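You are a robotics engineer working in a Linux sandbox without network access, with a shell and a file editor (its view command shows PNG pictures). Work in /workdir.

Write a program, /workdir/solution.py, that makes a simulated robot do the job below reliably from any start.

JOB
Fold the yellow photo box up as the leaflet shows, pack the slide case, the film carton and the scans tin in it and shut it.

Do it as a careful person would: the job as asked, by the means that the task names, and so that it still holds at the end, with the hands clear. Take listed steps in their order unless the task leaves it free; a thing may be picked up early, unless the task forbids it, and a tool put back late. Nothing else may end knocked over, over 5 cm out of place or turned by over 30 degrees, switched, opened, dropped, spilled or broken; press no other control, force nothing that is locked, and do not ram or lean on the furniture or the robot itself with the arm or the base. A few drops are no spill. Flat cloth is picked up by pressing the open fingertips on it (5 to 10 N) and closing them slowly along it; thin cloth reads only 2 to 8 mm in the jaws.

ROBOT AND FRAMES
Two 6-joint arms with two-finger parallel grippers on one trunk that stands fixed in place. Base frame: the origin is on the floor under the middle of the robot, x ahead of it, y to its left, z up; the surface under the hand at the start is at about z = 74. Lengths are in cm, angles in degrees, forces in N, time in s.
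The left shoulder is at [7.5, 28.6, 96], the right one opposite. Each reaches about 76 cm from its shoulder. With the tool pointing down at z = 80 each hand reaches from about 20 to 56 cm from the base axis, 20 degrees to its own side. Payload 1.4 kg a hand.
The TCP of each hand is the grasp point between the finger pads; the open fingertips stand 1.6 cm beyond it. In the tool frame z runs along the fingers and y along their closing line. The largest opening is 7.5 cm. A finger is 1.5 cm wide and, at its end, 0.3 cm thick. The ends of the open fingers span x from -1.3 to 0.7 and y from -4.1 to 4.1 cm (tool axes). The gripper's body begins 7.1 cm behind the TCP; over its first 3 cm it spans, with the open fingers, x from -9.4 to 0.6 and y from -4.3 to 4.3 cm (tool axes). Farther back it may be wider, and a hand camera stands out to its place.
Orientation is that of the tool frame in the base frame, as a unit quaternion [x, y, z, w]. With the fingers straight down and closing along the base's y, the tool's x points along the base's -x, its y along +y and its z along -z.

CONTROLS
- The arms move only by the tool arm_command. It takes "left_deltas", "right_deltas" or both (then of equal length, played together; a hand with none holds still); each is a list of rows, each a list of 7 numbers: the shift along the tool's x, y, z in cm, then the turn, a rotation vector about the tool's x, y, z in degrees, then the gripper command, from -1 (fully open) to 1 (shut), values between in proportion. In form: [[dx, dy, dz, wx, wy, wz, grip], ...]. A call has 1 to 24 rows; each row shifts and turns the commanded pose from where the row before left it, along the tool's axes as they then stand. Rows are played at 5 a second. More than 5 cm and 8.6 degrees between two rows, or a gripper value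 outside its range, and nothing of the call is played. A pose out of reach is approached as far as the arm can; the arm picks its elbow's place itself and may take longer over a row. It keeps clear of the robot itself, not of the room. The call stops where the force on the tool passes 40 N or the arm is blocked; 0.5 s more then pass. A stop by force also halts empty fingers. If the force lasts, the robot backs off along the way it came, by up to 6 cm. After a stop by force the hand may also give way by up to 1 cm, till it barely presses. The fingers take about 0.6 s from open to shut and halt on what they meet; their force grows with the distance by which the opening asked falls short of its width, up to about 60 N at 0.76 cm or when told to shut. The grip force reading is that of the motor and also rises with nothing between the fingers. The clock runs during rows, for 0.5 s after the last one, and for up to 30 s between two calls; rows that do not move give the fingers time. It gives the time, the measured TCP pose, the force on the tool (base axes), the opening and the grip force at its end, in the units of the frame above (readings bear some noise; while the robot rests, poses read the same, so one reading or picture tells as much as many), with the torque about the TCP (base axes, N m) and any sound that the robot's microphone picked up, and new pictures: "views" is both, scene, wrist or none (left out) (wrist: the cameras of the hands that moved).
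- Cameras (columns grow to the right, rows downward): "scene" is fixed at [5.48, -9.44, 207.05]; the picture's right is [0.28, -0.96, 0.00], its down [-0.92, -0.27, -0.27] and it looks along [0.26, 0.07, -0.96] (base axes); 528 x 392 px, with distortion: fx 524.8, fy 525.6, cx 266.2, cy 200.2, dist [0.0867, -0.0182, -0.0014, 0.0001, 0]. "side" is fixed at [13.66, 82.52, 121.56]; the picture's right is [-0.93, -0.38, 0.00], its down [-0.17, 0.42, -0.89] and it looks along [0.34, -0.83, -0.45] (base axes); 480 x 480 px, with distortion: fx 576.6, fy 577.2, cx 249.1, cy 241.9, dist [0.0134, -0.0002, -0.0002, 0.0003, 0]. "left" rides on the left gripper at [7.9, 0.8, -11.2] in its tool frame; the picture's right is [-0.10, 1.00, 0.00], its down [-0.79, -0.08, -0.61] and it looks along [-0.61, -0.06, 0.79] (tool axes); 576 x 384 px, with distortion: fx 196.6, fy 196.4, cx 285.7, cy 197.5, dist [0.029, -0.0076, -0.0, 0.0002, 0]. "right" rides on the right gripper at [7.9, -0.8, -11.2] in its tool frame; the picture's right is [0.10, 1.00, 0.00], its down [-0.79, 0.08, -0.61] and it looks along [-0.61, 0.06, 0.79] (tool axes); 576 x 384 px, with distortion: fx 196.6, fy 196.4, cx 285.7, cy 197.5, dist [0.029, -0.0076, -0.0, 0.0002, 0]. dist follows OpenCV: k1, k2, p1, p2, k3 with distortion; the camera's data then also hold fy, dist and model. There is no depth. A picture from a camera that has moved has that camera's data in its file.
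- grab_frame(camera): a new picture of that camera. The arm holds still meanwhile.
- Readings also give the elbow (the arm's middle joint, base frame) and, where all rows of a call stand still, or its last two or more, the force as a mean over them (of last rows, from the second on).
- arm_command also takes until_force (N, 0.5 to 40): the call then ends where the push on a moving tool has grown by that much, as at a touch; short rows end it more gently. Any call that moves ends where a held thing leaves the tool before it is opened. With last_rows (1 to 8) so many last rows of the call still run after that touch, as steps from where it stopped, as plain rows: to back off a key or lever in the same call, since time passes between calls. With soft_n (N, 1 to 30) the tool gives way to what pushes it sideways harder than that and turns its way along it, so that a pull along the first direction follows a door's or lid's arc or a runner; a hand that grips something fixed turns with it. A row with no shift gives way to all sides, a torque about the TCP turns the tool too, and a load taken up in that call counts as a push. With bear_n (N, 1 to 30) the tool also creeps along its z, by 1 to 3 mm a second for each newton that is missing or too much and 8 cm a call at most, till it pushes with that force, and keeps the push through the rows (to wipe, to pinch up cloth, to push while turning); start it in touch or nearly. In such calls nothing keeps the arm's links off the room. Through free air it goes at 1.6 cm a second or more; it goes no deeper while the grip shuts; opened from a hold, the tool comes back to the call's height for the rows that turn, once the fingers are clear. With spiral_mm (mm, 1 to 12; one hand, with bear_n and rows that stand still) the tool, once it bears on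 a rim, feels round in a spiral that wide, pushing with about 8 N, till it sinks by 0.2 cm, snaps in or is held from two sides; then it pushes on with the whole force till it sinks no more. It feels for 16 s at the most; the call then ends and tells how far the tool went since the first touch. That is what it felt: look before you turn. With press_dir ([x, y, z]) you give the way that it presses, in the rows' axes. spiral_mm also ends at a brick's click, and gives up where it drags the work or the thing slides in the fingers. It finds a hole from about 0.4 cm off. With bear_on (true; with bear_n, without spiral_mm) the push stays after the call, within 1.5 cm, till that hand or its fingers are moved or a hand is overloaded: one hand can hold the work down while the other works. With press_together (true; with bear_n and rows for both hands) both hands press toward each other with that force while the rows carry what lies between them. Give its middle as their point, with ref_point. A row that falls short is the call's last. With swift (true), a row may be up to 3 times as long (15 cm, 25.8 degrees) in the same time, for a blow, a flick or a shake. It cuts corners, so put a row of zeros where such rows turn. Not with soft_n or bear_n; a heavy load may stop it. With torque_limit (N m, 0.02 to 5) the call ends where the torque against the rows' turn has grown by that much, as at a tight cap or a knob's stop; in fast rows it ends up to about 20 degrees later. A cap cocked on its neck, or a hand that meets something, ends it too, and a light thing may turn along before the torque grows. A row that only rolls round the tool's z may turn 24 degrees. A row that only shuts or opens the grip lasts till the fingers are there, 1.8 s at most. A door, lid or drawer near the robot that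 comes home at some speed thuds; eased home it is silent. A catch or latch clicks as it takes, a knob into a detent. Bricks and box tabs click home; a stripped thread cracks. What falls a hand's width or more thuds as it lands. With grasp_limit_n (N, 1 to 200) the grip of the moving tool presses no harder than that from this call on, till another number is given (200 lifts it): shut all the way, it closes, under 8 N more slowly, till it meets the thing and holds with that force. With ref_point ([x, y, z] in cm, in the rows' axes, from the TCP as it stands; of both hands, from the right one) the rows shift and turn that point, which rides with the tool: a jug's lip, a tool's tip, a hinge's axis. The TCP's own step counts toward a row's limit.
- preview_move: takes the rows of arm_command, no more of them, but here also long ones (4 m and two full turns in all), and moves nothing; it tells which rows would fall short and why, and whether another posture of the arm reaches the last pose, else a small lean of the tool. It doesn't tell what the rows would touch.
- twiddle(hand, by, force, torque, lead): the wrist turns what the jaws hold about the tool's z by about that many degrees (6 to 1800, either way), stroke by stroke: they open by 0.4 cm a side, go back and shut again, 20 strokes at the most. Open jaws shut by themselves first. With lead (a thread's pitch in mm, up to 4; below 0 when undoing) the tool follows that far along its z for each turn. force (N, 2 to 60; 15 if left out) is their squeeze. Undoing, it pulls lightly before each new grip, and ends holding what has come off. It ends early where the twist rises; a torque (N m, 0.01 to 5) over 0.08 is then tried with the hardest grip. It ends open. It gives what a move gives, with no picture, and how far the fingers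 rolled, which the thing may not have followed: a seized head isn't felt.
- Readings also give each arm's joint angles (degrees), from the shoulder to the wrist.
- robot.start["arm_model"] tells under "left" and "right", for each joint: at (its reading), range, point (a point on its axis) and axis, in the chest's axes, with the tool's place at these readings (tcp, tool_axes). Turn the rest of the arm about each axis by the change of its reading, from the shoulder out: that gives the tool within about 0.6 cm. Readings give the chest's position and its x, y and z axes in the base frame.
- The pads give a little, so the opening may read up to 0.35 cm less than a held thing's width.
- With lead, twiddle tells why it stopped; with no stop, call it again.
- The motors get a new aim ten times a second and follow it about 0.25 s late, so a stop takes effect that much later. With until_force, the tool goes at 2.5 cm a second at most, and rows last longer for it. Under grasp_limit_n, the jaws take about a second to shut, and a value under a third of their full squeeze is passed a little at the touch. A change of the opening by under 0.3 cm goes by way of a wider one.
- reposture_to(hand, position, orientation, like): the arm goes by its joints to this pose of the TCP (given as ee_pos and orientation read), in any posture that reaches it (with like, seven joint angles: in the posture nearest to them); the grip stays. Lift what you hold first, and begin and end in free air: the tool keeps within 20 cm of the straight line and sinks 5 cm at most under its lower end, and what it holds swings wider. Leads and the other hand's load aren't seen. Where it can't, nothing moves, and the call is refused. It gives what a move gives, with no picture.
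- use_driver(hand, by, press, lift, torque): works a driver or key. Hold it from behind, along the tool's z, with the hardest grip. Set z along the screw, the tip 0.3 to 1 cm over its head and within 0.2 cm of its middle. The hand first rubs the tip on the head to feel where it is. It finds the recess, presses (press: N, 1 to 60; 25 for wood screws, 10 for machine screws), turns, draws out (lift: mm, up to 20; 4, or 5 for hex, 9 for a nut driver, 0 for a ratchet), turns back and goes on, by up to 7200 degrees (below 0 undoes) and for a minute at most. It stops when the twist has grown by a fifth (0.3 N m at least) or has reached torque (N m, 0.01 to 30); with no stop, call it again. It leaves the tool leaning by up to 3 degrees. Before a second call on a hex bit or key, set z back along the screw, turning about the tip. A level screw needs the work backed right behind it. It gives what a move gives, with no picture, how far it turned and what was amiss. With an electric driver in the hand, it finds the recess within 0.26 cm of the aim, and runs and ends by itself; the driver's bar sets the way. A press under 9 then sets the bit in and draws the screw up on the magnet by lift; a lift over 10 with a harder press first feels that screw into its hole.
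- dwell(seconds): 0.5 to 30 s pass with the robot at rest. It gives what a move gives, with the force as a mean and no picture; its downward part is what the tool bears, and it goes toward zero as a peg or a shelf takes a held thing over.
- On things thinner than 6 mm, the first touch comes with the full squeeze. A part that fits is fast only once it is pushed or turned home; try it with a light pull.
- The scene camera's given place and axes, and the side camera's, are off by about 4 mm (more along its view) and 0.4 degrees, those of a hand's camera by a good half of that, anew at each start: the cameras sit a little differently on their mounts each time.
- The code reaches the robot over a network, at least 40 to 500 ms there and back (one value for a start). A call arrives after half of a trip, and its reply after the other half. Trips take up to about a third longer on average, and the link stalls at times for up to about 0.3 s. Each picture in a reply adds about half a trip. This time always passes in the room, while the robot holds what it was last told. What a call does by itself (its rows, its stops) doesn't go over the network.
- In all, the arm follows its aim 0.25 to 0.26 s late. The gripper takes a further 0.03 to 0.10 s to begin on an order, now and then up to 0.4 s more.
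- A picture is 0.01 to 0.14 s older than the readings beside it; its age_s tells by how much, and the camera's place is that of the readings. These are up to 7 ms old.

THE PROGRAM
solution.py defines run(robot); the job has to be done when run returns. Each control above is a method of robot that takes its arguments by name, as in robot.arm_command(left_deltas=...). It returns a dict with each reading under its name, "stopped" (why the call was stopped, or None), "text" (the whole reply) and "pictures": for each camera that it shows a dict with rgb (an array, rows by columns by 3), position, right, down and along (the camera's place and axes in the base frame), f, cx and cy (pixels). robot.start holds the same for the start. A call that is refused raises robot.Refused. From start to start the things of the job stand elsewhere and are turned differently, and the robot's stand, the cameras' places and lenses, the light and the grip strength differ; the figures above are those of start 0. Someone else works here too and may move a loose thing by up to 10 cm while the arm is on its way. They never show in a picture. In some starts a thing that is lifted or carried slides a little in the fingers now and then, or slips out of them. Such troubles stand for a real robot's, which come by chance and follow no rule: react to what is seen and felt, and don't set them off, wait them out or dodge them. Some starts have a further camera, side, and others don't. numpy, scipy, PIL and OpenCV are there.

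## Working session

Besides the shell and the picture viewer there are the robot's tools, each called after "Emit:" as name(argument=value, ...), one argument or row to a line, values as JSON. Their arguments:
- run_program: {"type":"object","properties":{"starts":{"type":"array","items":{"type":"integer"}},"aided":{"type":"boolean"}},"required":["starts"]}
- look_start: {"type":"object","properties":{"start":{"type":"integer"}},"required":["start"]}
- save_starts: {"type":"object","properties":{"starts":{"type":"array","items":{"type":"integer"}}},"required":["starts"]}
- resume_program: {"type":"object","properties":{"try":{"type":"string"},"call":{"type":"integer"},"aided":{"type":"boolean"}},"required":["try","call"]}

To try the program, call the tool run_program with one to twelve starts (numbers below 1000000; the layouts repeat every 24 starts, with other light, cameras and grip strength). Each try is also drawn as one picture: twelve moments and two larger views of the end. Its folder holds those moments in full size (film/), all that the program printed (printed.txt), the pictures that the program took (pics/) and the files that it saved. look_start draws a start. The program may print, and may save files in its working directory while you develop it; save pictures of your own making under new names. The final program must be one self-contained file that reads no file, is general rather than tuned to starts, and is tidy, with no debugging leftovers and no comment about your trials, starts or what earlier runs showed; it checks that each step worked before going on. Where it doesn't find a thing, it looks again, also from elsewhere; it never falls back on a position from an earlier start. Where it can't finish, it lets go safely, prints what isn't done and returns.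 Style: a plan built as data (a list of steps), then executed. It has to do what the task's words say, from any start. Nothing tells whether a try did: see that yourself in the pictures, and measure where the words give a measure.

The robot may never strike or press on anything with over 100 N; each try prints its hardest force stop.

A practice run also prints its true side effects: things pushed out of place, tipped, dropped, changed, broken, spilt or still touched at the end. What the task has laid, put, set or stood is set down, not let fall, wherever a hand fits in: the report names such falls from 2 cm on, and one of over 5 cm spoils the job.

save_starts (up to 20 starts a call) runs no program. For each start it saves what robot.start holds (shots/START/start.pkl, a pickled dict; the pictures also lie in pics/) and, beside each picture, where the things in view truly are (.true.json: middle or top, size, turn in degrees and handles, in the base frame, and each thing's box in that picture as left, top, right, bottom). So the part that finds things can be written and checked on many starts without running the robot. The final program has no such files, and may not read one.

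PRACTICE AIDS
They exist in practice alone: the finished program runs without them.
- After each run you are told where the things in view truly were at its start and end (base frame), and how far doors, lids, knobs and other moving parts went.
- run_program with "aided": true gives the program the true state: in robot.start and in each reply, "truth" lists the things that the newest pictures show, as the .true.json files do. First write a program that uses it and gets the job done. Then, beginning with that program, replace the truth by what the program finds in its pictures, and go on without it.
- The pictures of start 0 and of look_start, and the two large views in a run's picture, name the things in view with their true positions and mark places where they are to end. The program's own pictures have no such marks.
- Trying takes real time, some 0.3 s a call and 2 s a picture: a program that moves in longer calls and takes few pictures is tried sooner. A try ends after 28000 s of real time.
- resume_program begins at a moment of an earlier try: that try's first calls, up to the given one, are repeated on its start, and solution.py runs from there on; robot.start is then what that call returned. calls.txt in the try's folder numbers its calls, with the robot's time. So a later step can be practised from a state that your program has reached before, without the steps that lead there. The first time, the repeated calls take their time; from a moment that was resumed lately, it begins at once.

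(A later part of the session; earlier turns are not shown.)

```bash
cd /workdir && cat src/f_plan.py
```

```text
# ---------------------------------------------------------------- choosing how to stand the hands
DOWN = np.diag([-1.0, 1.0, -1.0])
INNER, MIDDLE, OUTER = -1, 0, 1
LEANS = np.arange(-36, 37, 9)
PARK = {hand: joints_for(hand, np.array([25, 43.0 * s, 97]), DOWN)[0] for hand, s in HANDS.items()}


class Room:
    """What the arms have to keep clear of; slack lets them come that much nearer."""

    def __init__(self, points, slack=0.0):
        self.tree, self.slack = cKDTree(points), slack

    def gap(self, spheres):
        near = self.tree.query(spheres, distance_upper_bound=9)[0] + self.slack
        body = slice(0, len(ARM_SHAPE))
        above = (spheres[..., body, 2] - RADII[body] - TABLE).min(-1)
        return np.minimum(np.minimum((near - RADII).min(-1), above), np.minimum(trunk_gap(spheres) - 0.7, 5))


def strain(margin):
    """The cost of coming so near to a joint's limit."""
    return np.where(margin > 7, (np.maximum(16 - margin, 0) / 5) ** 2, np.inf)


def postures(hand, p, R, gaps, costs, room):
    """Of several ways through poses, those that the hand can take, the cheapest first: numbers, costs and spheres."""
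    q, margin = joints_for(hand, p, R)
    cost = np.where((abs(np.diff(q, axis=1)) < 120).all((1, 2)), costs + strain(margin.min(1)), np.inf)
    fit = np.argsort(cost)[:min(np.isfinite(cost).sum(), 4000 // p.shape[1])]
    if not len(fit):
        return fit, cost[fit], None
    spheres = arm_spheres(hand, q[fit], gaps)
    clear = room.gap(spheres).min(1)
    cost = cost[fit] + np.where(clear > 0.5, np.maximum(2 - clear, 0) ** 2, np.inf)
    order = np.argsort(cost)[:np.isfinite(cost).sum()]
    return fit[order], cost[order], spheres[order]


def choose(p, R, gaps, costs, room, holds=None, hands=HANDS):
    """Picks a hand and one of several ways through poses; holds gives the other hand's postures to hold the card.

    Gives (cost, hand, which way, the working arm's spheres, which hold).
    """
    best = (np.inf, None, None, None, None)
    for hand in hands:
        numbers, cost, spheres = postures(hand, p, R, gaps, costs, room)
        grips = None
        for k, i in enumerate(numbers[:14]):
            if cost[k] >= best[0]:
                break
            if holds is None:
                best = (cost[k], hand, i, spheres[k], None)
                break
            grips = grips or holds(OTHER[hand])
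            way_in = joints_for(hand, p[i, 0] + 3 * Z, R[i, 0])[0] - np.outer([9, 20, 34], np.eye(6)[0])
            swept = np.vstack([spheres[k, ::-1 - len(gaps) // 9], arm_spheres(hand, way_in, gaps[0])])
            for first in range(0, min(len(grips[0]), 900), 100):
                if cost[k] + grips[1][first] >= best[0]:
                    break
                part = slice(first, first + 100)
                clear = arms_gap(grips[2][part, 0], swept)
                total = cost[k] + grips[1][part] + np.where(clear > 3, np.maximum(5 - clear, 0) ** 2 / 2, np.inf)
                if total.min() < best[0]:
                    best = (total.min(), hand, i, spheres[k], grips[0][first + total.argmin()])
    return best


class Holds:
    """Tool poses (box frame) that keep the box in place, and their costs.

    With them go the opening, the panels touched, any push that is not straight down, and the way off the card.
    """

    def __init__(self, spots, R, contact, costs, gap=0.0, touched=(), push=None, away=Z):
        self.p, self.R = spots - R @ contact, R
        self.costs, self.gap, self.touched, self.push, self.away = costs, gap, touched, push, np.array(away)

    def poses(self, box, which=slice(None)):
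        return box[0] + apply(box[1], self.p[which]), box[1] @ self.R[which]


FRONT = family('front wall') + ['left front ear', 'right front ear']


def tip_holds(spots):
    """The shut fingertips press on one of the spots (x, y, cost)."""
    tilts = np.vstack([[0, 0], grid([14, 26, 36], np.arange(0, 360, 45))])
    options = grid(np.arange(len(spots)), np.arange(len(tilts)), np.arange(0, 360, 30)).astype(int)
    spot, (tilt, way) = spots[options[:, 0]], tilts[options[:, 1]].T
    R = turn(np.c_[cosd(way), sind(way), 0 * way], tilt) @ turn(Z, options[:, 2]) @ DOWN
    slant = np.degrees(np.arccos(unit(R @ (TCP + TIP * Z)) @ -Z))
    costs, steep = spot[:, 2] + (slant / 22) ** 2 + (tilt / 35) ** 2, slant < 38
    return Holds(spot[steep] * [1, 1, 0] + CARD * Z, R[steep], TIP * Z, costs[steep])


def ear_holds():
    """The slanting edges of the open fingers press on both back ears."""
    tilts = np.array([28.0, 33, 38])
    return Holds(np.array([0, 7.7, 5.4]), turn(X, -tilts) @ turn(Z, 90) @ DOWN, np.array([-3.1, 0, -0.5]),
                 ((tilts - 35) / 8) ** 2, OPEN, ['left back ear', 'right back ear'])


def rim_holds():
    """The shut fingertips lean on the top of the front wall, the wrist well out."""
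    x, tilt, lean, twist = grid([-4, 0, 4], [32, 38], [-20, -10, 0, 10, 20], [0, 90, 180]).T
    R = turn(X, tilt) @ turn(Y, lean) @ DOWN @ turn(Z, twist)
    spots = np.outer(x, X) + [0, -7.2, WALL + CARD] + R @ (0.9 * X) * (twist == 90)[:, None]
    return Holds(spots, R, TIP * Z, (lean / 20) ** 2 + (x / 6) ** 2 + (twist != 90) / 2, 0.0, FRONT, [0, 4.5, -15])


def foremost(R):
    """The corner of the shut fingertips that lies farthest toward the lid, in the box's axes from the tips' middle."""
    corners = grid([-1.1, 0.6], [-0.3, 0.3], 0) @ R.T
    return corners[corners[:, 1].argmax()]


def stop_holds():
    """The shut fingertips stand against the outside of the front wall, below the way of the flap."""
    tilt, twist = grid([33, 40, 47], [0, 30, 50, 70]).T
    R = turn(X, tilt) @ DOWN @ turn(Z, twist)
    spots = np.array([[0, -7.8, 4.6] - foremost(each) for each in R])
    return Holds(spots, R, TIP * Z, ((tilt - 37) / 12) ** 2 + ((twist - 60) / 60) ** 2, 0.0, FRONT, [0, 0.8, 0], [0, -0.75, 0.65])


class Stroke:
    """The work of one hand about a panel's hinge, while the other may take one of some holds.

    A way is (along, out, up, roll, gap, finger): the place of the inner or outer fingertip, or of
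    the point between them, from the hinge; how far the wrist leans in over the hinge; the opening.
    A seventh number leans the hand along the hinge.
    A stance is (shift along the hinge, lean along it, extra roll, turn of the tool about its own z).
    Later lists angles that the card will take during the stroke; alone lists ways that follow when the other hand has let go.
    """

    def __init__(self, hinge, ways, stances, touched, holds=None, later=(), hands=HANDS, alone=()):
        panel = PANELS[hinge]
        self.origin, self.axes = panel.hinge * [1, 1, 0], np.column_stack([panel.axis, panel.out, Z])
        self.ways, self.stances, self.touched = np.array(ways, float), stances, touched
        self.holds, self.later, self.hands, self.alone = holds, later, hands, alone
        self.costs = ((stances[:, :3] / [5, 22, 14]) ** 2).sum(1)
        self.costs -= self.costs.min()
        self.hand = self.stance = None
        self.press, self.lift = np.array([18.0, 21.0]), 0.0

    def poses(self, box, ways, stance=None):
        """Tool positions, orientations and the fingertip's places in the room."""
        shift, lean, roll, twist = np.moveaxis((self.stance if stance is None else stance)[..., None], -2, 0)
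        ways = np.atleast_2d(ways)
        R = self.axes @ turn(X, ways[:, 3] + roll) @ turn(Y, lean + ways[:, 6:].sum(1)) @ DOWN
        tips = self.origin + (ways[:, :3] + shift[..., None] * X) @ self.axes.T
        p = tips - apply(R @ turn(Z, (twist + 90) % 180 - 90), TIP * Z + (ways[:, 4] * ways[:, 5] / 2)[:, None] * Y)
        return box[0] + apply(box[1], p), box[1] @ (R @ turn(Z, twist)), box[0] + apply(box[1], tips)

    def way_of(self, box, pose, gap, finger):
        """The way that the tool is at."""
        axes, R = box[1] @ self.axes, pose[1] @ turn(Z, -self.stance[3])
        tip = pose[0] + R @ turn(Z, (self.stance[3] + 90) % 180 - 90) @ [0, gap * finger / 2, TIP]
        tip = (tip - box[0] - box[1] @ self.origin) @ axes - self.stance[0] * X
        closing = R[:, 1] @ axes
        return np.array([*tip, heading(closing[1:]) - self.stance[2], gap, finger])

    def adopt(self, box, hand, R):
        """Takes the orientation that a hand already has as the stance."""
        roll, lean, twist = Rotation.from_matrix((box[1] @ self.axes).T @ R @ DOWN).as_euler('XYZ', degrees=True)
        self.hand, self.stance = hand, np.array([0, lean, roll, -twist])

    def feet(self):
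        """The points of the box frame that need the table under them."""
        low = self.ways[(self.ways[:, 2] < 0.5) & (self.ways[:, 3] < 5)]
        outer = low[:, :3] + np.outer(low[:, 4] + 0.7, Y)
        return np.vstack([0.85 * PANELS['base'].corners, 12 * Y, self.origin + outer @ self.axes.T])

    def stance_costs(self, box):
        """The cost of each stance; where ways follow alone, the right hand has to reach those too."""
        if not len(self.alone):
            return self.costs
        return self.costs + strain(joints_for('right', *self.poses(box, self.alone, self.stances)[:2])[1].min(-1))

    def rough_costs(self, places):
        """How hard the stroke is with the box at each of many places, by the joints' limits and the trunk alone."""
        box, plain = frame(places[:, None, None]), self.stances[:, 0] == abs(self.stances[:, 0]).min()
        p, R, _ = self.poses(box, self.ways[np.unique(np.linspace(0, len(self.ways) - 1, 4).round().astype(int))], self.stances[plain])
        bulk = p[..., None, :] + np.array([[8.6, 0, -12.1], [-8.6, 0, -9], [-4.4, 0, -18]]) @ transposed(R)
        best, by_trunk = np.full(len(places), np.inf), ((bulk[..., 0] < 21) & (bulk[..., 2] < 91)).any(-1)
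        for hand in self.hands:
            cost = (strain(np.where(by_trunk, 0, joints_for(hand, p, R)[1]).min(2)) + self.stance_costs(box)[..., plain]).min(1)
            if self.holds and self.holds.touched:
                margin = joints_for(OTHER[hand], *self.holds.poses(box))[1][:, 0]
                cost += (strain(margin) + self.holds.costs).min(1)
            best = np.minimum(best, cost)
        return best


# ---------------------------------------------------------------- the ways of the fingers
def polar(radius, angle, outside=0.0):
    """(out, up) of a point on a panel folded to this angle, or so far outside its middle plane."""
    return np.array([radius * cosd(angle) + outside * sind(angle), CARD / 2 + radius * sind(angle) - outside * cosd(angle)])


def pinch_ways(width, angle, roll, most=135):
    """The inner fingertip bears on the card inside the crease; the outer pad takes the panel's edge up.

    Gives the ways from the open set-down to the full roll, the panel's angle at the end, and the
    opening that keeps it from being folded farther than most.
    """
    foot = np.clip(width * cosd(angle) + 0.8 - OPEN, max(-0.8 - angle / 13, -3.2), -0.8)
    level = min(angle / 6 - 4, 0)
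    rolls = np.linspace(level, roll, 5)
    rise = (width * sind(angle - level) + foot * sind(level) - foot * sind(rolls)) / width
    ahead = np.interp(np.degrees(np.arcsin(np.clip(rise, -1, 1))), [0, 32, 50], [0, 32, 90])
    gaps = np.r_[min(width * cosd(angle) + 1.2 - foot, OPEN), width * cosd(ahead) - foot * cosd(rolls)]
    shut = max(width * cosd(most - 45) - foot * cosd(45), 0.5)
    ways = [[0, foot, CARD, r, max(gap, shut), INNER] for r, gap in zip([level, *rolls], gaps)]
    return np.array(ways), min(roll + ahead[-1], most), shut


def sprung_back(angle):
    """Where a crease comes to rest after it was folded this far."""
    return max(0.58 * angle - 8, 0.4 * angle)


def fold_stroke(name, enough):
    first, last = (pinch_ways(span(name), angle, 45)[0] for angle in (0, min(enough, 50)))
    ways = np.vstack([first[0] + [0, 0, 7, 0, 0, 0], first[[0, 3, 5]], last[[0, 3, 5]]])
    return Stroke(name, ways, grid([-1.5, 0, 1.5], LEANS, [0], [0, 180]), family(name))


def tuck_stroke(name, upright=82):
    """The outer pad takes the ear round by its far end, nearly onto the side wall, and lets it back."""
    side = PANELS[name].parent
    end = PANELS[name].out @ PANELS[side].axis
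    path = [(4.9, 1.2, 1.5), (4.8, 3.0, 1.5), (4.0, 4.1, 1.6), (2.2, 4.4, 1.8), (0.3, 4.3, 1.8), (-1.7, 3.8, 1.9),
            (-3.2, 2.4, 2.1), (-3.6, 0.6, 2.3), (-2.8, 3.0, 2.4), (0.4, 4.2, 3.0), (1.4, 4.2, 7)]
    ways = ([[end * 12.2, polar(5.2, upright)[0] + 3.0, height, -6, 6.5, OUTER] for height in (7.5, 1.5)] +
            [[end * (7.33 + beyond), *polar(height, upright, -inward), -6, 4.5, OUTER] for beyond, inward, height in path])
    spots = np.c_[grid([-4.5, 0, 4.5], [2, 5, 10]), np.tile([0, 0, 0.8], 3)] * [1, -PANELS[name].out[1], 1]
    return Stroke(side, ways, grid([0], [-14, 0, 14], [-6, 0], 90 - 90 * end + np.arange(-30, 31, 15)), [name, side], tip_holds(spots))


def nudge_stroke(side):
    """The outer pad nudges a side wall upright."""
    ways = [[0, out, up, -4, 5.5, OUTER] for out, up in ((3.7, 8), (3.7, 3.9), (-0.1, 3.9), (2, 4.2), (2, 8))]
    spots = np.c_[grid([-4.5, 0, 4.5], [-4, 0, 4, 10]), np.tile([0, 0, 0, 0.5], 3)]
    return Stroke(side, ways, grid([-3, 0, 3], LEANS, [-8, 0], [0, 180]), family(side), tip_holds(spots))


def front_ways(states):
    """The inner fingertip hooks the inner wall near its edge and takes the three front panels through states.

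    A state gives their angles, the fingertip's distance from the inner wall's crease, the roll and the opening.
    Gives the ways and the pushes that the creases need along them.
    """
    ways, pushes = [], []
    for wall, top, inner, touch, roll, gap in states:
        angle = wall + top + inner
        edge = polar(5.32, wall) + polar(0.67, wall + top) + polar(5.09, angle) - 2 * polar(0, 0)
        lying = max(angle, 105 + roll)
        ways.append([0, *(edge + polar(touch - 5.09, lying, np.interp(angle, [130, 200], [0.45, 0.15])) - polar(0, 0)), roll, gap, INNER])
        pushes.append([0, -2.5 * sind(lying), 2.5 * min(cosd(lying), 0)])
    return np.array(ways), np.array(pushes)


RAISING = [(0, 1, 21, 3.6, -42, 0), (2, 5, 32, 3.6, -42, 0), (8, 9, 40, 3.6, -42, 0), (21, 11, 43, 3.6, -42, 0),
           (45, 11, 44, 3.6, -40, 0), (68, 11, 44, 3.6, -35, 0), (82, 12, 46, 3.6, -30, 0)]
ROLLING = [(48, 2, 24, 3.4, -35, 6), (68, 9, 38, 3.5, -32, 6), (86, 12, 46, 3.6, -26, 6), (90, 17, 66, 3.6, -17, 6),
           (90, 22, 92, 3.6, -8, 5.4)]
DRAGGING = np.array([[0, out, up, roll, gap, INNER]
                     for out, up, roll, gap in ((-3.5, 4.2, -5, 4.2), (-3.5, 3.1, 0, 3.7), (-3.0, 2.2, 0, 3.2), (-2.2, 1.7, 0, 2.4))])
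RESUMING = np.array([[0, out, up, roll, gap, OUTER] for out, up, roll, gap in (
    (7, 6, -35, OPEN), (4.5, 2.6, -35, OPEN), (2.4, 2.8, -35, OPEN), (0.2, 3.3, -33, OPEN), (0.3, 3.6, -18, 5.8))])
# With the front wall in the jaws the hand leans along it, until the gripper's rail bears on the wall top.
TAMPING = np.array([[0, -0.33, up, 0, 0.9, MIDDLE, lean] for up, lean in ((1.7, 0), (1.7, -21), (1.6, -25))])
RAIL = np.array([-12.2, 0, 3.9])    # from the fingertips
FRONT_STANCES = grid([-1.5, 0, 1.5], LEANS, [-8, 0, 8], [0, 180])


def raise_stroke():
    before = [[0, 13.0, height, -42, 0, INNER] for height in (6, 0.8)]
    spots = np.c_[grid([-4.5, 0, 4.5], [0, 4]), [0.4, 0.6, 0, 0.2, 0.4, 0.6]]
    return Stroke('front wall', np.vstack([before, front_ways(RAISING)[0]]), FRONT_STANCES, family('front wall'), tip_holds(spots))


def roll_stroke():
    ways = front_ways(ROLLING)[0]
    before = ways[0] + [[0, 2.5, 3, 0, 0, 0], [0, 2, 0, 0, 0, 0]]
    ways = np.pad(np.vstack([before, ways, DRAGGING[0]]), [(0, 0), (0, 1)])
    return Stroke('front wall', ways, grid([5.3], [0], [0], [180]), FRONT, ear_holds(), hands=['right'], alone=TAMPING[[0, 2]])


def tamp_stroke():
    ways = np.vstack([[0, 0, 9, 0, 4, MIDDLE, 0], TAMPING[0] + [0, 0, 0, 0, 2.5, 0, 0], TAMPING[2]])
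    return Stroke('front wall', ways, grid([5.3], [0], [0], [180]), FRONT, hands=['right'])


def lid_point(wall, lid, along, outside):
    """(out, up) from the back wall's hinge of a point so far along the lid."""
    return polar(WALL, wall) + polar(along, wall + lid, outside) - polar(0, 0)


LIFTING = [(0, 0, -33), (22, 1, -10), (44, 2, 12), (64, 3, 27), (80, 5, 30), (93, 6, 31)]


def lift_stroke():
    """The jaws hold the left wing while the back wall and the lid go through states (wall, lid, roll)."""
    ways = np.array([[-7.9, *(lid_point(wall, lid, 6.8, -3.0) + TIP * np.array([sind(roll), -cosd(roll)])), roll, 3.5, MIDDLE]
                     for wall, lid, roll in LIFTING])
    later = [{'back wall': wall, 'lid': lid} for wall, lid, _ in LIFTING[3:]]
    return Stroke('back wall', np.vstack([ways[0] + [0, 3.5, 5.5, 0, 0, 0], ways]), grid([0], [0], [-6, 0, 6], [87]),
                  family('back wall'), rim_holds(), later)


def lid_ways(states, reach=None):
    """The shut fingertips push the lid from behind through states (wall, lid); gives the ways and the pushes.

    With a reach they go straight down, so far ahead of the back wall.
    """
    ways = [[0, *(lid_point(wall, lid, (reach + 0.45) / sind(lid) if reach else 5.5, CARD / 2) + [0.4, -0.3]), -38, 0, MIDDLE] for wall, lid in states]
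    pushes = [[0, -(1.5 + lid / 30) * sind(wall + lid) - 1.5 * (lid < 45), (1.5 + lid / 30) * cosd(wall + lid)] for wall, lid in states]
    return np.array(ways), np.array(pushes)


SHUTTING = [(50, 5), (70, 15), (88, 27), (90, 38), (90, 47), (90, 55)]


def shut_ways(wall, lid):
    """The fingertips come in behind the card and push until the lid is ajar; gives the ways and the pushes.

    A lid that is bent already would bring its wings down on the back ears, so then the back wall itself is pushed first.
    """
    if lid < 30:
        behind = [lid_point(wall, lid, 14.25, 0) + polar(along, 52, 3) for along in (4, -6)]
        ways, pushes = lid_ways(SHUTTING)
    else:
        behind = [(9, 11), polar(4.8, wall, 2.5)]
        spots = [polar(4.4, angle, 0.6) for angle in (wall, 74, 92)] + [lid_point(90, 55, along, 0.1) + [0.4, -0.3] for along in (0.6, 2.2, 4, 5.5)]
        ways, pushes = [[0, *spot, -38, 0, MIDDLE] for spot in spots], np.tile([0, -3, 0], (len(spots), 1))
    return np.vstack([[[0, *spot, -38, 0, MIDDLE] for spot in behind], ways]), np.vstack([np.zeros((2, 3)), pushes])


def shut_stroke(wall=37, lid=0):
    ways = np.vstack([shut_ways(wall, lid)[0][[0, 1, 2, 5]], lid_ways([(90, 65), (90, 90)])[0]])
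    later = [{'back wall': wall, 'lid': lid} for wall, lid in ((88, 27), (90, 50), (90, 65))]
    return Stroke('back wall', ways, grid([-1.5, 0, 1.5], [-16, -8, 0, 8, 16], [-5, 0, 5], [270]), family('back wall'), stop_holds(), later)


def press_stroke():
    way = lid_ways([(90, 90)])[0][0]
    return Stroke('back wall', [way + [0, 0, 6, 0, 0, 0], way], grid([0], [-16, 0, 16], [5, 20, 38], [270]), PANELS)


def pack_stroke():
    """The right hand reaches down into each quarter of the box."""
    ways = [[x, y - 7.65, up, 0, 5, MIDDLE] for x, y, up in ((-3.3, -2.5, 1), (3.3, 2.5, 1), (3.3, 2.5, 8))]
    return Stroke('back wall', ways, grid([0], [-20, -10, 0, 10], [-20, -10, 0, 10], [0, 90, 180, 270]), PANELS, hands=['right'])


def carry_stroke(side, angle):
    """The jaws take a raised side wall."""
    out, up = polar(3.0, angle)
    ways = [[0, out, height, np.clip(angle - 90, -8, 0), 4.5, MIDDLE] for height in (7.5, up)]
    return Stroke(side, ways, grid([-4, 0, 4], LEANS, [-8, 0, 8], [0, 180]), family(side))


def grasps(thing):
    """Tool poses in the thing's frame that hold it between the pads, how far each would turn it on shutting, and costs."""
    askew = [0] if thing.round else np.array([-1, 0, 1]) * (OPEN - thing.size[1]) * 7
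    yaw, skew, tilt = grid(np.arange(0, 360, 30 if thing.round else 180), askew, np.arange(-48, 49, 8)).T
    R = turn(Z, yaw) @ turn(Y, tilt) @ DOWN
    lowest = np.minimum(R @ [0.7, 0, TIP], R @ [-1.3, 0, TIP])[:, 2]
    p = np.c_[(R @ [0.3, 0, -1.0])[:, :2], max(thing.size[2] - 2.1, 0.5) - lowest]
    return p, R, skew, (tilt / 28) ** 2 + 2.0 * (skew != 0)


def jaw_room(p, R, points):
    """How far the jaws may be open on their way down to each tool pose, with none of the points under or between them."""
    x, y, z = np.moveaxis((np.vstack([points, points - 2.5 * Z]) - p[..., None, :]) @ R, -1, 0)
    back = TIP + 0.3 - z
    beside = (back > 0) & (back < 8.5) & (x < 1.1) & (x > -1.7 - 1.1 * back)
    return np.where(beside, 2 * (abs(y) - 0.6 - 0.15 * back), OPEN).min(-1, initial=OPEN)
```

```bash
cd /workdir && cat src/g_job.py
```

```text
# ---------------------------------------------------------------- the robot at the table
AXES = np.arange(25, 54, 1.5), np.arange(-20, 29, 2.0), np.arange(-45, 61, 5.0)
PLACES = grid(*AXES)          # where the box may be slid to
MIDST = np.array([38, 5, 0])  # where the two arms work together best
ANYWHERE = (40, 10, 0), (22.5, 30, 56)  # the middle and the span of the places where the box may lie
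HANDY = np.array([35, -27, 0])  # where the right hand picks things up best
LOOKOUTS = [('right', (32, -28, 100)), ('right', (48, -15, 98)), ('left', (42, 15, 100))]
BEARABLE = 9                  # the highest cost at which a stroke is still tried


class Worker:
    """Looks, gets about and moves the fingers along strokes."""

    def __init__(self, robot):
        self.robot = robot
        self.belief = Belief(robot.start)
        self.arms = Arms(robot, self.belief)
        self.things, self.table, self.leaflet = make_things(), None, None
        self.holding, self.away = None, Z

    # ----- looking
    def angle(self, hinge):
        return self.belief[hinge][0]

    def view(self, name):
        view = View(name, self.robot.grab_frame(camera=name)['pictures'][name], self.belief.mounts[name])
        self.belief.expect((name, 'play'), 0)
        view.eye, view.axes = self.belief.camera(view)
        for hand in HANDS:
            view.hide(self.arms.spheres(hand), RADII + (0.6 if hand == name else 1.5))
            if hand != name:
                pivots = chain(hand, self.arms.joints(hand))[0]
                view.hide(np.vstack([np.linspace(pivots[i], pivots[i + 1], 7) for i in (1, 2)]), np.full(14, 6.5))
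        return view

    def look(self, name, *hinges):
        """Brings the estimate of the box up to date from one camera; the named hinges may be anywhere."""
        view = self.view(name)
        if not (self.belief.fit(view, hinges) or self.refit(view, hinges, self.belief['box'], (12.5, 12.5, 32))
                or name == 'scene' and self.refit(view, hinges, *ANYWHERE)):
            raise Failed('the box was not seen')
        view.eye, view.axes = self.belief.camera(view)
        return view

    def refit(self, view, hinges, middle, span):
        """Searches a view for the box within a span of places; tells whether it was found."""
        kept = self.belief.x.copy(), self.belief.cov.copy()
        self.belief.expect('box', find_box(view, self.belief.angles(), middle, span), [1.2, 1.2, 4])
        if self.belief.fit(view, hinges):
            return True
        self.belief.x, self.belief.cov = kept
        return False

    def look_round(self):
        """Looks for the box from above and, failing that, through the hands' cameras."""
        for name, p in [('scene', None), *LOOKOUTS]:
            if p:
                self.go(name, np.array(p, float), DOWN)
                self.arms.wait(0.5)
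            try:
                return self.look(name)
            except Failed:
                continue
            finally:
                if p:
                    self.park(name)
        raise Failed('the box was not found')

    def watch(self, view):
        """Brings the places of the loose things up to date from a view; those that it does not show stay as they are."""
        colours, loose = Colours(view, self.things), [thing for thing in self.things if thing.packed is None]
        options = [[(None, 0.55)] + [(place, merit) for place, merit in thing.candidates(colours)
                                     if merit > 0.55 and self.table.outside(place) < 6 and self.leaflet_gap(place) > 0]
                   for thing in loose]

        def merit(choice):
            places = [place[:2] for place, _ in choice if place is not None]
            return sum(merit for _, merit in choice) - 9 * sum(norm(a - b) < 3 for a, b in combinations(places, 2))

        for thing, (place, _) in zip(loose, max(product(*options), key=merit)):
            if place is not None:
                thing.place = place

    def search(self, things):
        """Looks for things from above and then through the hands' cameras, until all of them are seen."""
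        for thing in things:
            thing.place = None
        for hand in HANDS:
            self.park(hand)
        self.watch(self.view('scene'))
        for hand, p in LOOKOUTS:
            if any(thing.place is None for thing in things):
                self.go(hand, np.array(p, float), DOWN)
                self.arms.wait(0.5)
                self.watch(self.view(hand))
                self.park(hand)
        for thing in things:
            if thing.place is None:
                raise Failed(f'the {thing.name} was not found')

    def survey(self):
        """Finds the box, the table, the leaflet and the things."""
        views = [self.view(hand) for hand in HANDS]
        for hand in HANDS:
            self.arms.swing(hand, PARK[hand])
        self.belief.expect('box', find_box(self.view('scene'), {}, *ANYWHERE), [1.2, 1.2, 3])
        scene = self.look('scene')
        for view in views:
            self.belief.fit(view)
            view.eye, view.axes = self.belief.camera(view)
        self.table, (p, R) = find_table(scene, self.belief['box']), self.belief.box()
        card = p + self.card(parts=['face'])[::3] @ R.T
        for view in (*views, scene):
            view.hide(card, np.full(len(card), 2.0))
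        self.leaflet = find_leaflet([*views, scene], self.table, p)
        self.search(self.things)

    # ----- what stands about
    def leaflet_gap(self, points):
        """How far points lie from the leaflet, seen from above."""
        local = (points[..., :2] - self.leaflet[:2]) @ turn(Z, self.leaflet[2])[:2, :2]
        return np.maximum(-local[..., 0], abs(local[..., 1]) - 22)

    def card(self, angles=None, skip=(), parts=('face', 'rim')):
        """Points of the card in the box frame, with some hinges at other angles."""
        poses = panel_poses({**self.belief.angles(), **(angles or {})})
        return np.vstack([card_points(poses, part, [n for n in PANELS if n == 'base' or n not in skip]) for part in parts])

    def body(self, thing, box=None):
        """Points of a thing in the room."""
        if thing.packed is None:
            return np.zeros((0, 3)) if thing.place is None else thing.at(thing.place, thing.body)
        p, R = box or self.belief.box()
        return p + thing.at(thing.packed, thing.body, CARD - TABLE) @ R.T

    def room(self, skip=(), states=(None,), box=None, slack=0.0):
        """What stands about, without the panels and things to skip, with the card in each of some states."""
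        p, R = box = box or self.belief.box()
        card = np.vstack([self.card(angles, skip) for angles in states])
        leaflet = leaflet_face(np.linspace(-22, 22, 30)[:, None], np.linspace(0, 1.03, 20)) - X
        points = [p + card[card[:, 2] > 0.9] @ R.T, frame(self.leaflet)[0] + leaflet @ frame(self.leaflet)[1].T]
        return Room(np.vstack(points + [self.body(thing, box) for thing in self.things if thing not in skip]), slack)

    # ----- getting about
    def route(self, hand, q):
        """The postures that lead to q, by a detour where the straight way is not clear, and how much room they lack."""
        room, other, start = self.room(), self.arms.spheres(OTHER[hand]), self.arms.joints(hand)

        def raised(joints, height):
            p, R = tool_pose(hand, joints)
            return joints_for(hand, p + height * Z, R)[0]

        def clearance(route):
            ways = np.vstack([np.linspace(a, b, 12) for a, b in zip(route, route[1:])])
            spheres = arm_spheres(hand, joints_for(hand, *self.belief.true_pose(hand, ways))[0], self.arms.gap(hand))
            gaps = np.minimum(np.minimum(room.gap(spheres), arms_gap(spheres, other) - 1), spheres[..., 2].min(1) - TABLE - 1)
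            wanted = np.interp(np.arange(len(gaps)), [0, 4, len(gaps) - 5, len(gaps) - 1], [gaps[0] - 0.3, 2, 2, gaps[-1] - 0.3])
            return (gaps - np.minimum(wanted, 2)).min()

        ups = [(raised(start, height), raised(q, height)) for height in (5, 10, 16)]
        detours = [[]] + [way for a, b in ups for way in ([(a + b) / 2], [a], [b], [a, b])]
        detours += [[PARK[hand]]] + [[a, PARK[hand], b] for a, b in ups]
        routes = [[start, *detour, q] for detour in sorted(detours, key=len)
                  if all(joints_for(hand, *tool_pose(hand, v))[1] > 1 for v in detour)]
        best = next((route for route in routes if clearance(route) >= 0), None) or max(routes, key=clearance)
        return best[1:], -clearance(best)

    def travel(self, hand, q):
        """Takes the arm to a posture; the other arm makes way where it must and can."""
        (route, lack), other = self.route(hand, q), OTHER[hand]
        if lack > 0.5 and other != self.holding and abs(self.arms.joints(other) - PARK[other]).max() > 5:
            aside, lack_aside = self.route(other, PARK[other])
            if lack_aside < lack:
                for posture in aside:
                    self.arms.swing(other, posture)
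                route, _ = self.route(hand, q)
        for posture in route:
            self.arms.swing(hand, posture)

    def go(self, hand, p, R):
        self.belief.expect((hand, 'play'), 0)
        self.travel(hand, self.belief.reading_for(hand, p, R))

    def park(self, hand):
        if abs(self.arms.joints(hand) - PARK[hand]).max() > 5:
            self.travel(hand, PARK[hand])

    def make_way(self, hand, spheres):
        """Parks the hand if it is near where the other arm is going to be."""
        if arms_gap(self.arms.spheres(hand), spheres) < 6:
            self.park(hand)

    def withdraw(self):
        """Lets go of everything and takes both hands away."""
        self.let_go()
        self.arms.leaning.clear()
        for hand in HANDS:
            if self.arms.pose(hand)[0][2] < TABLE + 9:
                if self.arms.gap(hand) > 0.2:
                    self.arms.grip(hand, min(self.arms.gap(hand) + 2, OPEN), rows=4)
                self.arms.shift(hand, 8 * Z, speed=6)
        for hand in sorted(HANDS, key=lambda hand: -HANDS[hand] * self.arms.pose(hand)[0][1]):
            self.park(hand)

    def recover(self):
        """Takes the hands away and finds the box and the loose things anew."""
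        self.withdraw()
        self.belief.loosen('box', [1.5, 1.5, 5])
        for name in HINGES:
            self.belief.loosen(name, 4 * (self.angle(name) > 10))
        self.look_round()
        self.search([thing for thing in self.things if thing.packed is None])

    # ----- holding the box and working on it
    def hold(self, hand, holds, which):
        """Keeps the box in place for the other hand."""
        (p, R), away = holds.poses(self.belief.box(), which), self.belief.box()[1] @ holds.away
        self.make_way(OTHER[hand], arm_spheres(hand, joints_for(hand, p + np.outer([0, 7], away), R)[0], holds.gap))
        self.go(hand, p + 7 * away, R)
        self.arms.grip(hand, holds.gap, rows=3, grasp_limit_n=25)
        if holds.touched:
            self.confirm(hand)
            p, R = holds.poses(self.belief.box(), which)
            self.arms.settle(hand, p + 2 * away, R)
        self.arms.follow(hand, [p + away, p], [R, R], speed=12)
        self.holding, self.away = hand, away
        if holds.push:
            stopped = self.arms.follow(hand, p, R, pushes=self.belief.box()[1] @ holds.push, points=p + R @ (TIP * Z), rest=1)
            self.arms.leaning.add(hand)
        else:
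            stopped = self.arms.bear(hand, 17)
        if stopped:
            raise Failed('the box could not be held')

    def let_go(self):
        if self.holding:
            hand, self.holding = self.holding, None
            self.arms.shift(hand, 9 * self.away, speed=15)
            self.arms.leaning.discard(hand)

    def confirm(self, hand):
        """Looks whether the box is about where the hand went for it."""
        before = self.belief['box'].copy()
        self.look(hand)
        if norm((self.belief['box'] - before) / [3, 3, 9]) > 1:
            raise Failed('the box has moved')

    def consider(self, stroke, box, skip=(), angles=None, held=None):
        """The best choice of hand, stance and hold for a stroke; held gives the spheres of a hand that holds already."""
        p, R, _ = stroke.poses(box, stroke.ways, stroke.stances)
        task = p, R, stroke.ways[:, 4], stroke.stance_costs(box), self.room([*stroke.touched, *skip], [angles], box)
        if held is not None:
            return choose(*task, lambda hand: ([0], np.zeros(1), held[None, None]), set(stroke.hands) - {self.holding})
        if not stroke.holds:
            return choose(*task, hands=stroke.hands)
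        states = [{**(angles or {}), **later} for later in ({}, *stroke.later)]
        holds, room = stroke.holds, self.room([*stroke.holds.touched, *skip], states, box)
        p, R = holds.poses(box)
        return choose(*task, lambda hand: postures(hand, p[:, None], R[:, None], holds.gap, holds.costs, room), stroke.hands)

    def supported(self, stroke, places):
        """Whether the table is under the box and the fingertips that bear on it."""
        p, R = frame(places)
        return self.table.outside(p[..., None, :] + stroke.feet() @ transposed(R)).max(-1) < 0

    def within_reach(self, stroke, skip=()):
        """Gives the choice for a stroke with the box where it is."""
        choice = self.consider(stroke, self.belief.box(), skip)
        if choice[0] > BEARABLE or not self.supported(stroke, self.belief['box']):
            raise OutOfReach(stroke)
        return choice

    def take_stance(self, stroke):
        """Lets one hand hold the box if the stroke needs it, and brings the other over the stroke's start."""
        box, cost, which = self.belief.box(), np.inf, None
        if self.holding and stroke.holds and norm(stroke.holds.poses(box)[0] - self.arms.pose(self.holding)[0]).min() < 2:
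            cost, hand, i, spheres, _ = self.consider(stroke, box, held=self.arms.spheres(self.holding))
        if cost > 3:
            self.let_go()
            cost, hand, i, spheres, which = self.within_reach(stroke)
        stroke.hand, stroke.stance = hand, stroke.stances[i]
        if which is not None:
            self.hold(OTHER[hand], stroke.holds, which)
        elif not self.holding:
            self.make_way(OTHER[hand], spheres)
        self.come_over(stroke)

    def come_over(self, stroke):
        p, R, _ = stroke.poses(self.belief.box(), stroke.ways[0])
        self.go(stroke.hand, p[0], R[0])
        self.arms.grip(stroke.hand, stroke.ways[0, 4], rows=3, grasp_limit_n=30)
        self.confirm(stroke.hand)

    def course(self, stroke, ways, pushes=None, gaps=None, at=0 * Z):
        """What the arms need to follow ways; pushes are (along, out, up) in N, at so far from the fingertip."""
        box, ways = self.belief.box(), np.atleast_2d(ways)
        p, R, tips = stroke.poses(box, ways)
        if pushes is not None:
            pushes = np.broadcast_to(pushes, tips.shape) @ (box[1] @ stroke.axes).T
        return stroke.hand, p, R, ways[:, 4] if gaps is None else gaps, pushes, tips + box[1] @ stroke.axes @ at

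    def trace(self, stroke, ways, pushes=None, gaps=None, at=0 * Z, **options):
        """Takes the fingers through ways."""
        return self.arms.follow(*self.course(stroke, ways, pushes, gaps, at), **options)

    def approach(self, stroke, way):
        p, R, _ = stroke.poses(self.belief.box(), way)
        self.arms.settle(stroke.hand, p[0], R[0], way[4])

    def insist(self, stroke, way, push, **options):
        """Pushes on toward a way until the fingertip is there; gives the push that it took."""
        push = np.array(push, float)
        for _ in range(3):
            self.trace(stroke, way, push, rest=1, **options)
            miss = way[:3] - self.way(stroke, way[5])[:3]
            if miss @ unit(push) < 0.25:
                break
            push += np.clip(3 * miss, -2, 2)
        return push

    def set_down(self, stroke, way):
        """Lowers the fingertips until they bear on the card or the table."""
        for height in (1, 0.15, -0.1, -0.35, -0.6):
            self.trace(stroke, way + [0, 0, height, 0, 0, 0], speed=8 if height == 1 else 3, rest=height < 1)
            if height < 1 and self.arms.force(stroke.hand)[2] > 7:
                break

    def way(self, stroke, finger):
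        return stroke.way_of(self.belief.box(), self.arms.pose(stroke.hand), self.arms.gap(stroke.hand), finger)
```

```bash
cd /workdir && cat src/g_lfold.py src/h_run.py
```

```text
# ---------------------------------------------------------------- folding
ROLLED = {'front wall': 90, 'wall top': 80, 'inner wall': 100, 'left side': 89, 'right side': 89,
          'left front ear': 90, 'right front ear': 90, 'left back ear': 92, 'right back ear': 88}
UNROLLED = {**ROLLED, 'front wall': 52, 'wall top': 37, 'inner wall': 66, 'left side': 85, 'right side': 85}
SHUT = {'back wall': 88, 'lid': 92, 'flap': 88}
AJAR = [{'back wall': wall, 'lid': lid, 'flap': flap} for wall, lid, flap in ((88, 83, 50), (88, 70, 75), (52, 48, 65), (48, 24, 60))]


class Job(Mover):
    """The folds of the leaflet."""

    def fold(self, name, enough, most):
        """Folds a flat panel up with one hand, pinch by pinch, until it rests at the angle that is enough."""
        stroke = fold_stroke(name, enough)
        self.take_stance(stroke)
        for _ in range(8):
            if self.angle(name) > enough:
                return self.trace(stroke, self.way(stroke, INNER) + [0, 0, 6, 0, 0, 0])
            self.pinch(stroke, name, most)
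        raise Failed(f'the {name} does not stay up')

    def pinch(self, stroke, name, most):
        """Takes a panel as far over as one pinch and one roll of the hand will, and looks where it stays."""
        angle = self.angle(name)
        ways, reached, shut = pinch_ways(span(name), angle, 45 if angle > 4 else 28, most)
        self.set_down(stroke, ways[0])
        ways[:, 2] = self.way(stroke, INNER)[2]
        stopped = self.trace(stroke, ways[1], [0, 0, -stroke.press[0]], gaps=shut, rest=3, grasp_limit_n=14 if angle < 4 else 10)
        stroke.press += -6 if stopped else 0.6 * np.clip(21 - self.arms.force(stroke.hand)[2], -8, 5)
        if not stopped:
            ways[:, :2] = self.way(stroke, INNER)[:2]
            pushes = np.linspace([0, 0, -stroke.press[0]], [0, -4 * (angle > 45), -stroke.press[1]], 5)[1:]
            stopped = self.trace(stroke, ways[2:], pushes, gaps=shut, spin=22, rest=3 if angle > 18 else 0)
            stroke.press[1] += -6 if stopped else 0.6 * np.clip(21 - self.arms.force(stroke.hand)[2], -8, 5)
        if angle > 55 and not stopped:
            self.arms.wait(12)
        way = self.way(stroke, INNER)
        way[4] = OPEN
        self.trace(stroke, [way, [0, way[1], 1.2, 25, OPEN, INNER], [0, way[1], 2.5, 0, OPEN, INNER]], rest=1)
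        if stopped:
            self.arms.swing(stroke.hand, self.arms.goal[stroke.hand])
        self.belief.loosen('box', [0.6, 0.6, 2])
        self.belief.expect(name, max(sprung_back(reached), angle), 8)
        if 'side' in name and angle > 45:
            for ear in family(name)[1:]:
                self.belief.expect(ear, -7, 6)
        self.look(stroke.hand, name)
        if angle < 4 and self.angle(name) > 11:
            self.belief.expect(name, 11, 4)

    def tuck(self, name):
        """Turns an ear in, nearly onto its side wall, so that it springs back to a right angle."""
        side = PANELS[name].parent
        stroke = tuck_stroke(name, self.angle(side))
        self.take_stance(stroke)
        ways = tuck_stroke(name, self.angle(side)).ways
        self.trace(stroke, ways[:2])
        self.trace(stroke, ways[2:10], speed=7, rest=8)
        self.trace(stroke, ways[10:], rest=1)
        self.belief.loosen('box', [0.5, 0.5, 2])
        self.belief.expect(side, self.angle(side) - 3, 6)
        self.belief.expect(name, 85, 8)
        self.look(stroke.hand, name)
        if self.angle(name) < 68:
            raise Failed(f'the {name} does not stay in')

    def nudge(self, side):
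        """Sets a side wall as upright as its crease will leave it."""
        stroke = nudge_stroke(side)
        self.take_stance(stroke)
        self.trace(stroke, stroke.ways[:3], rest=3)
        self.trace(stroke, stroke.ways[3:])
        self.belief.expect(side, 84, 3)

    def raise_front(self):
        """Hooks the lifted edge of the inner wall and takes the front wall upright."""
        if self.angle('inner wall') < 12:
            self.fold('inner wall', 14, 144)
        stroke, (ways, pushes) = raise_stroke(), front_ways(RAISING)
        self.take_stance(stroke)
        self.approach(stroke, stroke.ways[1])
        self.trace(stroke, ways, pushes, speed=5, rest=8)
        self.trace(stroke, [ways[-2], ways[-3] + [0, 2, 1, 0, 0, 0], ways[-3] + [0, 4, 4, 10, 0, 0]], rest=1)
        self.belief.loosen('box', [0.4, 0.4, 1.5])
        self.belief.expect('front wall', 48, 6)
        self.belief.expect('inner wall', 25, 5)
        self.look(stroke.hand, 'front wall')
        if self.angle('front wall') < 28:
            raise Failed('the front wall did not come up')

    def roll_front(self):
        """Rolls the wall top and the inner wall over the ears and presses the inner wall's tabs into the base."""
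        stroke = roll_stroke() if self.angle('front wall') < 75 else tamp_stroke()
        self.take_stance(stroke)
        if stroke.holds:
            self.roll(stroke)
        else:
            self.trace(stroke, stroke.ways[1])
        locked = any(self.tamp(stroke, gap, roll) for gap, roll in ((0.78, 0), (0.83, 4), (0.76, -3)))
        self.trace(stroke, TAMPING[1], gaps=2.5, spin=10)
        self.trace(stroke, tamp_stroke().ways[0], rest=1)
        self.belief.loosen('box', [0.5, 1, 2])
        for name, angle in (ROLLED if locked else UNROLLED).items():
            self.belief.expect(name, angle, 5)
        self.belief.decide(self.view(stroke.hand), [ROLLED] if locked else [ROLLED, UNROLLED])
        if not locked:
            raise Failed('the tabs of the inner wall have not clicked in')

    def roll(self, stroke):
        """Takes the inner wall over and drags it down between the jaws."""
        self.arms.clicks = 0
        if self.angle('wall top') < 25:
            self.approach(stroke, stroke.ways[1])
            self.trace(stroke, *front_ways(ROLLING), speed=4)
        else:
            self.trace(stroke, RESUMING[:2])
            self.trace(stroke, RESUMING[2:], [0, -3, 0], speed=4)
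        self.trace(stroke, DRAGGING[0], [0, 1, -4], speed=4, grasp_limit_n=20)
        self.let_go()
        for way in DRAGGING[1:]:
            if self.trace(stroke, way, [0, 0, -3], speed=3):
                self.trace(stroke, way, [0, 0, -3], speed=3)
        self.trace(stroke, TAMPING[0], gaps=0.0, rest=4, grasp_limit_n=30)

    def tamp(self, stroke, gap, roll):
        """Squeezes the inner wall onto the ears, eases the grip and bears on the wall top; tells whether both tabs clicked."""
        ways = TAMPING + [0, 0, 0, roll, 0, 0, 0]
        self.arms.grip(stroke.hand, 0.0, rows=4, grasp_limit_n=30)
        self.trace(stroke, ways[1], gaps=0.0, spin=20)
        self.arms.grip(stroke.hand, gap, rows=4)
        for newtons in (10, 21, 26, 31):
            stopped = self.trace(stroke, ways[2], [0, 0, -newtons], gap, RAIL, speed=2, spin=10, rest=3)
            if stopped or self.arms.force(stroke.hand)[2] > 29 or self.arms.clicks >= 2 and newtons > 20:
                break
        self.trace(stroke, ways[1], gaps=gap, spin=10)
        return self.arms.clicks >= 2

    def raise_back(self):
        """Takes the lid by a wing and swings the back wall upright, long enough for its crease to set."""
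        stroke = lift_stroke()
        self.take_stance(stroke)
        self.approach(stroke, stroke.ways[0] - [0, 1, 1.5, 0, 0, 0])
        self.trace(stroke, stroke.ways[1])
        self.arms.grip(stroke.hand, 0.0, rows=4, grasp_limit_n=10)
        for way in stroke.ways[2:]:
            self.trace(stroke, way, gaps=0.0)
        self.arms.wait(15)
        way = np.array([self.way(stroke, MIDDLE)[0] + 1.9, *stroke.ways[-1, 1:4], 3.0, MIDDLE])
        self.trace(stroke, way, speed=3, rest=2)
        self.belief.expect('back wall', 40, 6)
        self.belief.expect('lid', 0, 4)
        self.belief.expect('left wing', 91, 3)
        self.trace(stroke, way + [0, 0, 3, -10, 0, 0], rest=1)
        self.let_go()
        self.belief.loosen('box', [0.5, 0.5, 2])
        self.look(stroke.hand, 'back wall')
        if self.angle('back wall') < 24:
            raise Failed('the back wall did not come up')

    def shut(self):
        """Shuts the lid, and looks from where it shows against the table whether it stays so."""
        self.press_lid(self.lower_lid() if self.angle('lid') < 65 else None)
        p, R = self.belief.box()
        self.park('left')
        self.go('right', p + R @ [-6, -10, 13], DOWN)
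        self.arms.wait(5)
        self.belief.loosen('box', [0.5, 0.8, 2])
        if self.belief.decide(self.view('right'), [SHUT, *AJAR]) != 0 or self.angle('back wall') + self.angle('lid') < 172:
            raise Failed('the lid does not stay shut')

    def press_lid(self, stroke):
        """Keeps the lid pressed home until its creases have set."""
        if not stroke:
            stroke = press_stroke()
            self.take_stance(stroke)
        (way,), (push,) = self.on_lid(stroke, 92)
        self.insist(stroke, way, push, speed=2)
        self.arms.wait(25)
        self.trace(stroke, way + [0, 0, 1.5, 0, 0, 0], speed=1)
        self.trace(stroke, way + [0, 3, 7, 0, 0, 0])
        self.arms.leaning.clear()
        for name, angle in SHUT.items():
            self.belief.expect(name, angle, 4)

    def lower_lid(self):
        """Pushes the back wall upright and the lid down; the other hand stops the box, then guides the flap in."""
        angles = self.angle('back wall'), self.angle('lid')
        stroke, (ways, pushes) = shut_stroke(*angles), shut_ways(*angles)
        self.take_stance(stroke)
        self.trace(stroke, ways[1])
        for way, push in zip(ways[2:], pushes[2:]):
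            self.trace(stroke, way, push, speed=5)
            if norm(self.arms.force(stroke.hand)) > 16:
                self.back_off(stroke)
                raise Failed('a wing stands on a side wall')
        poke = Stroke('front wall', [], np.zeros((1, 4)), ())
        poke.adopt(self.belief.box(), self.holding, self.arms.pose(self.holding)[1])
        self.holding = None
        self.arms.leaning = set(HANDS)
        if not any(self.guide_flap(stroke, poke, depth) for depth in (0.2, 0.7, 1.2)):
            self.back_off(stroke)
            raise Failed('the flap does not go in')
        return stroke

    def back_off(self, stroke):
        """Lets the lid come up again."""
        self.trace(stroke, lid_ways(SHUTTING[3::-1])[0])
        self.trace(stroke, stroke.ways[1::-1], rest=2)
        self.belief.loosen('box', [1, 2, 3])
        self.belief.decide(self.view(stroke.hand), AJAR[2:])

    def on_lid(self, stroke, *angles):
        """The ways and pushes by which the fingertips, going straight down, take the lid to these angles."""
        ways, pushes = lid_ways([(90, angle) for angle in angles], np.clip(-self.way(stroke, MIDDLE)[1], 4.4, 6.5))
        return ways + [0, 0, stroke.lift, 0, 0, 0], pushes

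    def hold_ajar(self, stroke, hand, angle):
        """Brings the lid to an angle, going by what the other hand's camera shows."""
        for _ in range(4):
            _, out, up = self.way(stroke, MIDDLE)[:3]
            angles = np.arange(40, 90.0)
            heights = lid_ways([(90, each) for each in angles], max(-out, 3))[0][:, 2]
            self.belief.loosen('box', [0.4, 0.8, 1.5])
            for name, value, spread in (('back wall', 89, 2), ('lid', np.interp(stroke.lift - up, -heights, angles), 6),
                                        ('flap', min(self.angle('flap'), 65), 6)):
                self.belief.expect(name, value, spread)
            self.look(hand)
            seen = self.angle('back wall') + self.angle('lid') - 90
            stroke.lift = np.clip(up - np.interp(seen, angles, heights), -1.2, 1.2)
            if abs(seen - angle) < 3:
                break
            (way,), (push,) = self.on_lid(stroke, angle)
            self.trace(stroke, way, push, speed=3, rest=3)

    def guide_flap(self, stroke, poke, depth):
        """With the lid held ajar, bends the flap in past the front wall and lowers the lid onto it; tells whether it is in."""
        ahead = foremost(self.belief.box()[1].T @ self.arms.pose(poke.hand)[1]) @ poke.axes
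        flap = np.array([[0, out - ahead[1], up - ahead[2], 0, 0, MIDDLE] for out, up in (
            (4.5, 8), (4.3, 12.3), (0.8, 10.3), (-2.3 - depth, 8.6), (-2.1 - depth, 7.7), (-1.3, 7.2), (1.5, 7.0))])
        if self.angle('lid') > 70:
            self.trace(stroke, *self.on_lid(stroke, 58))
        self.trace(poke, flap[:2], rest=2)
        self.hold_ajar(stroke, poke.hand, 62)
        lid, pushes = self.on_lid(stroke, 62, 69, 76, 85)
        self.trace(poke, flap[2])
        push = self.insist(poke, flap[3], [0, -4, -1], speed=3)
        for k, share in ((1, 1), (2, 1), (3, 0)):
            courses = self.course(stroke, lid[k], pushes[k] + [0, -2 * share, 0]), self.course(poke, flap[k + 3], push * share)
            self.arms.send({course[0]: self.arms.rows(*course, least=9 - 4 * share) for course in courses})
        self.trace(poke, flap[:2], rest=2)
        down = self.way(stroke, MIDDLE)[2] < lid[2, 2] + 0.2
        self.belief.loosen('box', [0.4, 0.8, 2])
        return self.belief.decide(self.view(poke.hand), [{**SHUT, 'lid': 87}, *AJAR[:2]]) == 0 and down


# ---------------------------------------------------------------- the plan
class Step:
    """What to do, the stroke that has to be within reach for it, and the angles that it leaves."""

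    def __init__(self, words, action, args, stroke, leaves):
        self.words, self.action, self.args, self.stroke, self.leaves = words, action, args, stroke, leaves


def fold_step(name, enough, most):
    return Step(f'fold the {name} up', Job.fold, (name, enough, most), fold_stroke(name, enough), {name: enough + 6})


def make_plan(job):
    """The steps in the leaflet's order; of the two sides, the one that is easier to reach comes first."""
    sides = [fold_step(side, 79, 144) for side in ('right side', 'left side')]
    sides.sort(key=lambda step: min(job.consider(step.stroke, job.belief.box(), job.things)[0], 20)
               + 20 * (not job.supported(step.stroke, job.belief['box'])))
    ears = [f'{side} {end} ear' for end in ('back', 'front') for side in ('left', 'right')]
    return [
        *sides,
        Step('lift the edge of the inner wall', Job.fold, ('inner wall', 14, 144), fold_stroke('inner wall', 14), {'inner wall': 20}),
        *[Step(f'turn the {ear} in', Job.tuck, (ear,), tuck_stroke(ear), {ear: 88}) for ear in ears],
        Step('fold the front wall up', Job.raise_front, (), raise_stroke(), {'front wall': 46}),
        *[Step(f'set the {side} upright', Job.nudge, (side,), nudge_stroke(side), {}) for side in ('left side', 'right side')],
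        Step('roll the inner wall over the ears', Job.roll_front, (), roll_stroke(), ROLLED),
        fold_step('left wing', 88, 155), fold_step('right wing', 88, 155), fold_step('flap', 45, 108),
        Step('fold the back wall up', Job.raise_back, (), lift_stroke(), {'back wall': 38}),
        *[Step(f'pack the {thing.name}', Job.pack, (thing,), pack_stroke(), {}) for thing in job.things],
        Step('shut the lid', Job.shut, (), shut_stroke(), {})]


def carry_out(job, steps):
    """Does the first of the steps; where it fails, looks at everything anew and tries again."""
    step, trouble = steps[0], None
    for _ in range(8):
        try:
            if isinstance(trouble, OutOfReach):
                job.relocate([Step(step.words, step.action, step.args, trouble.stroke, step.leaves), *steps[1:]])
            elif trouble:
                job.recover()
            return step.action(job, *step.args)
        except Failed as error:
            trouble = error
    raise trouble


def run(robot):
    job, plan = Job(robot), None
    try:
        job.survey()
        plan = make_plan(job)
        while plan:
            carry_out(job, plan)
            plan.pop(0)
        print('The box is folded, packed and shut.')
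    except (Failed, robot.Refused) as error:
        print(f'Stopped: {error}. Not done:', '; '.join(step.words for step in plan) if plan else 'the whole job')
    try:
        job.withdraw()
    except (Failed, robot.Refused) as error:
        print(f'The hands could not be taken all the way back: {error}')
```

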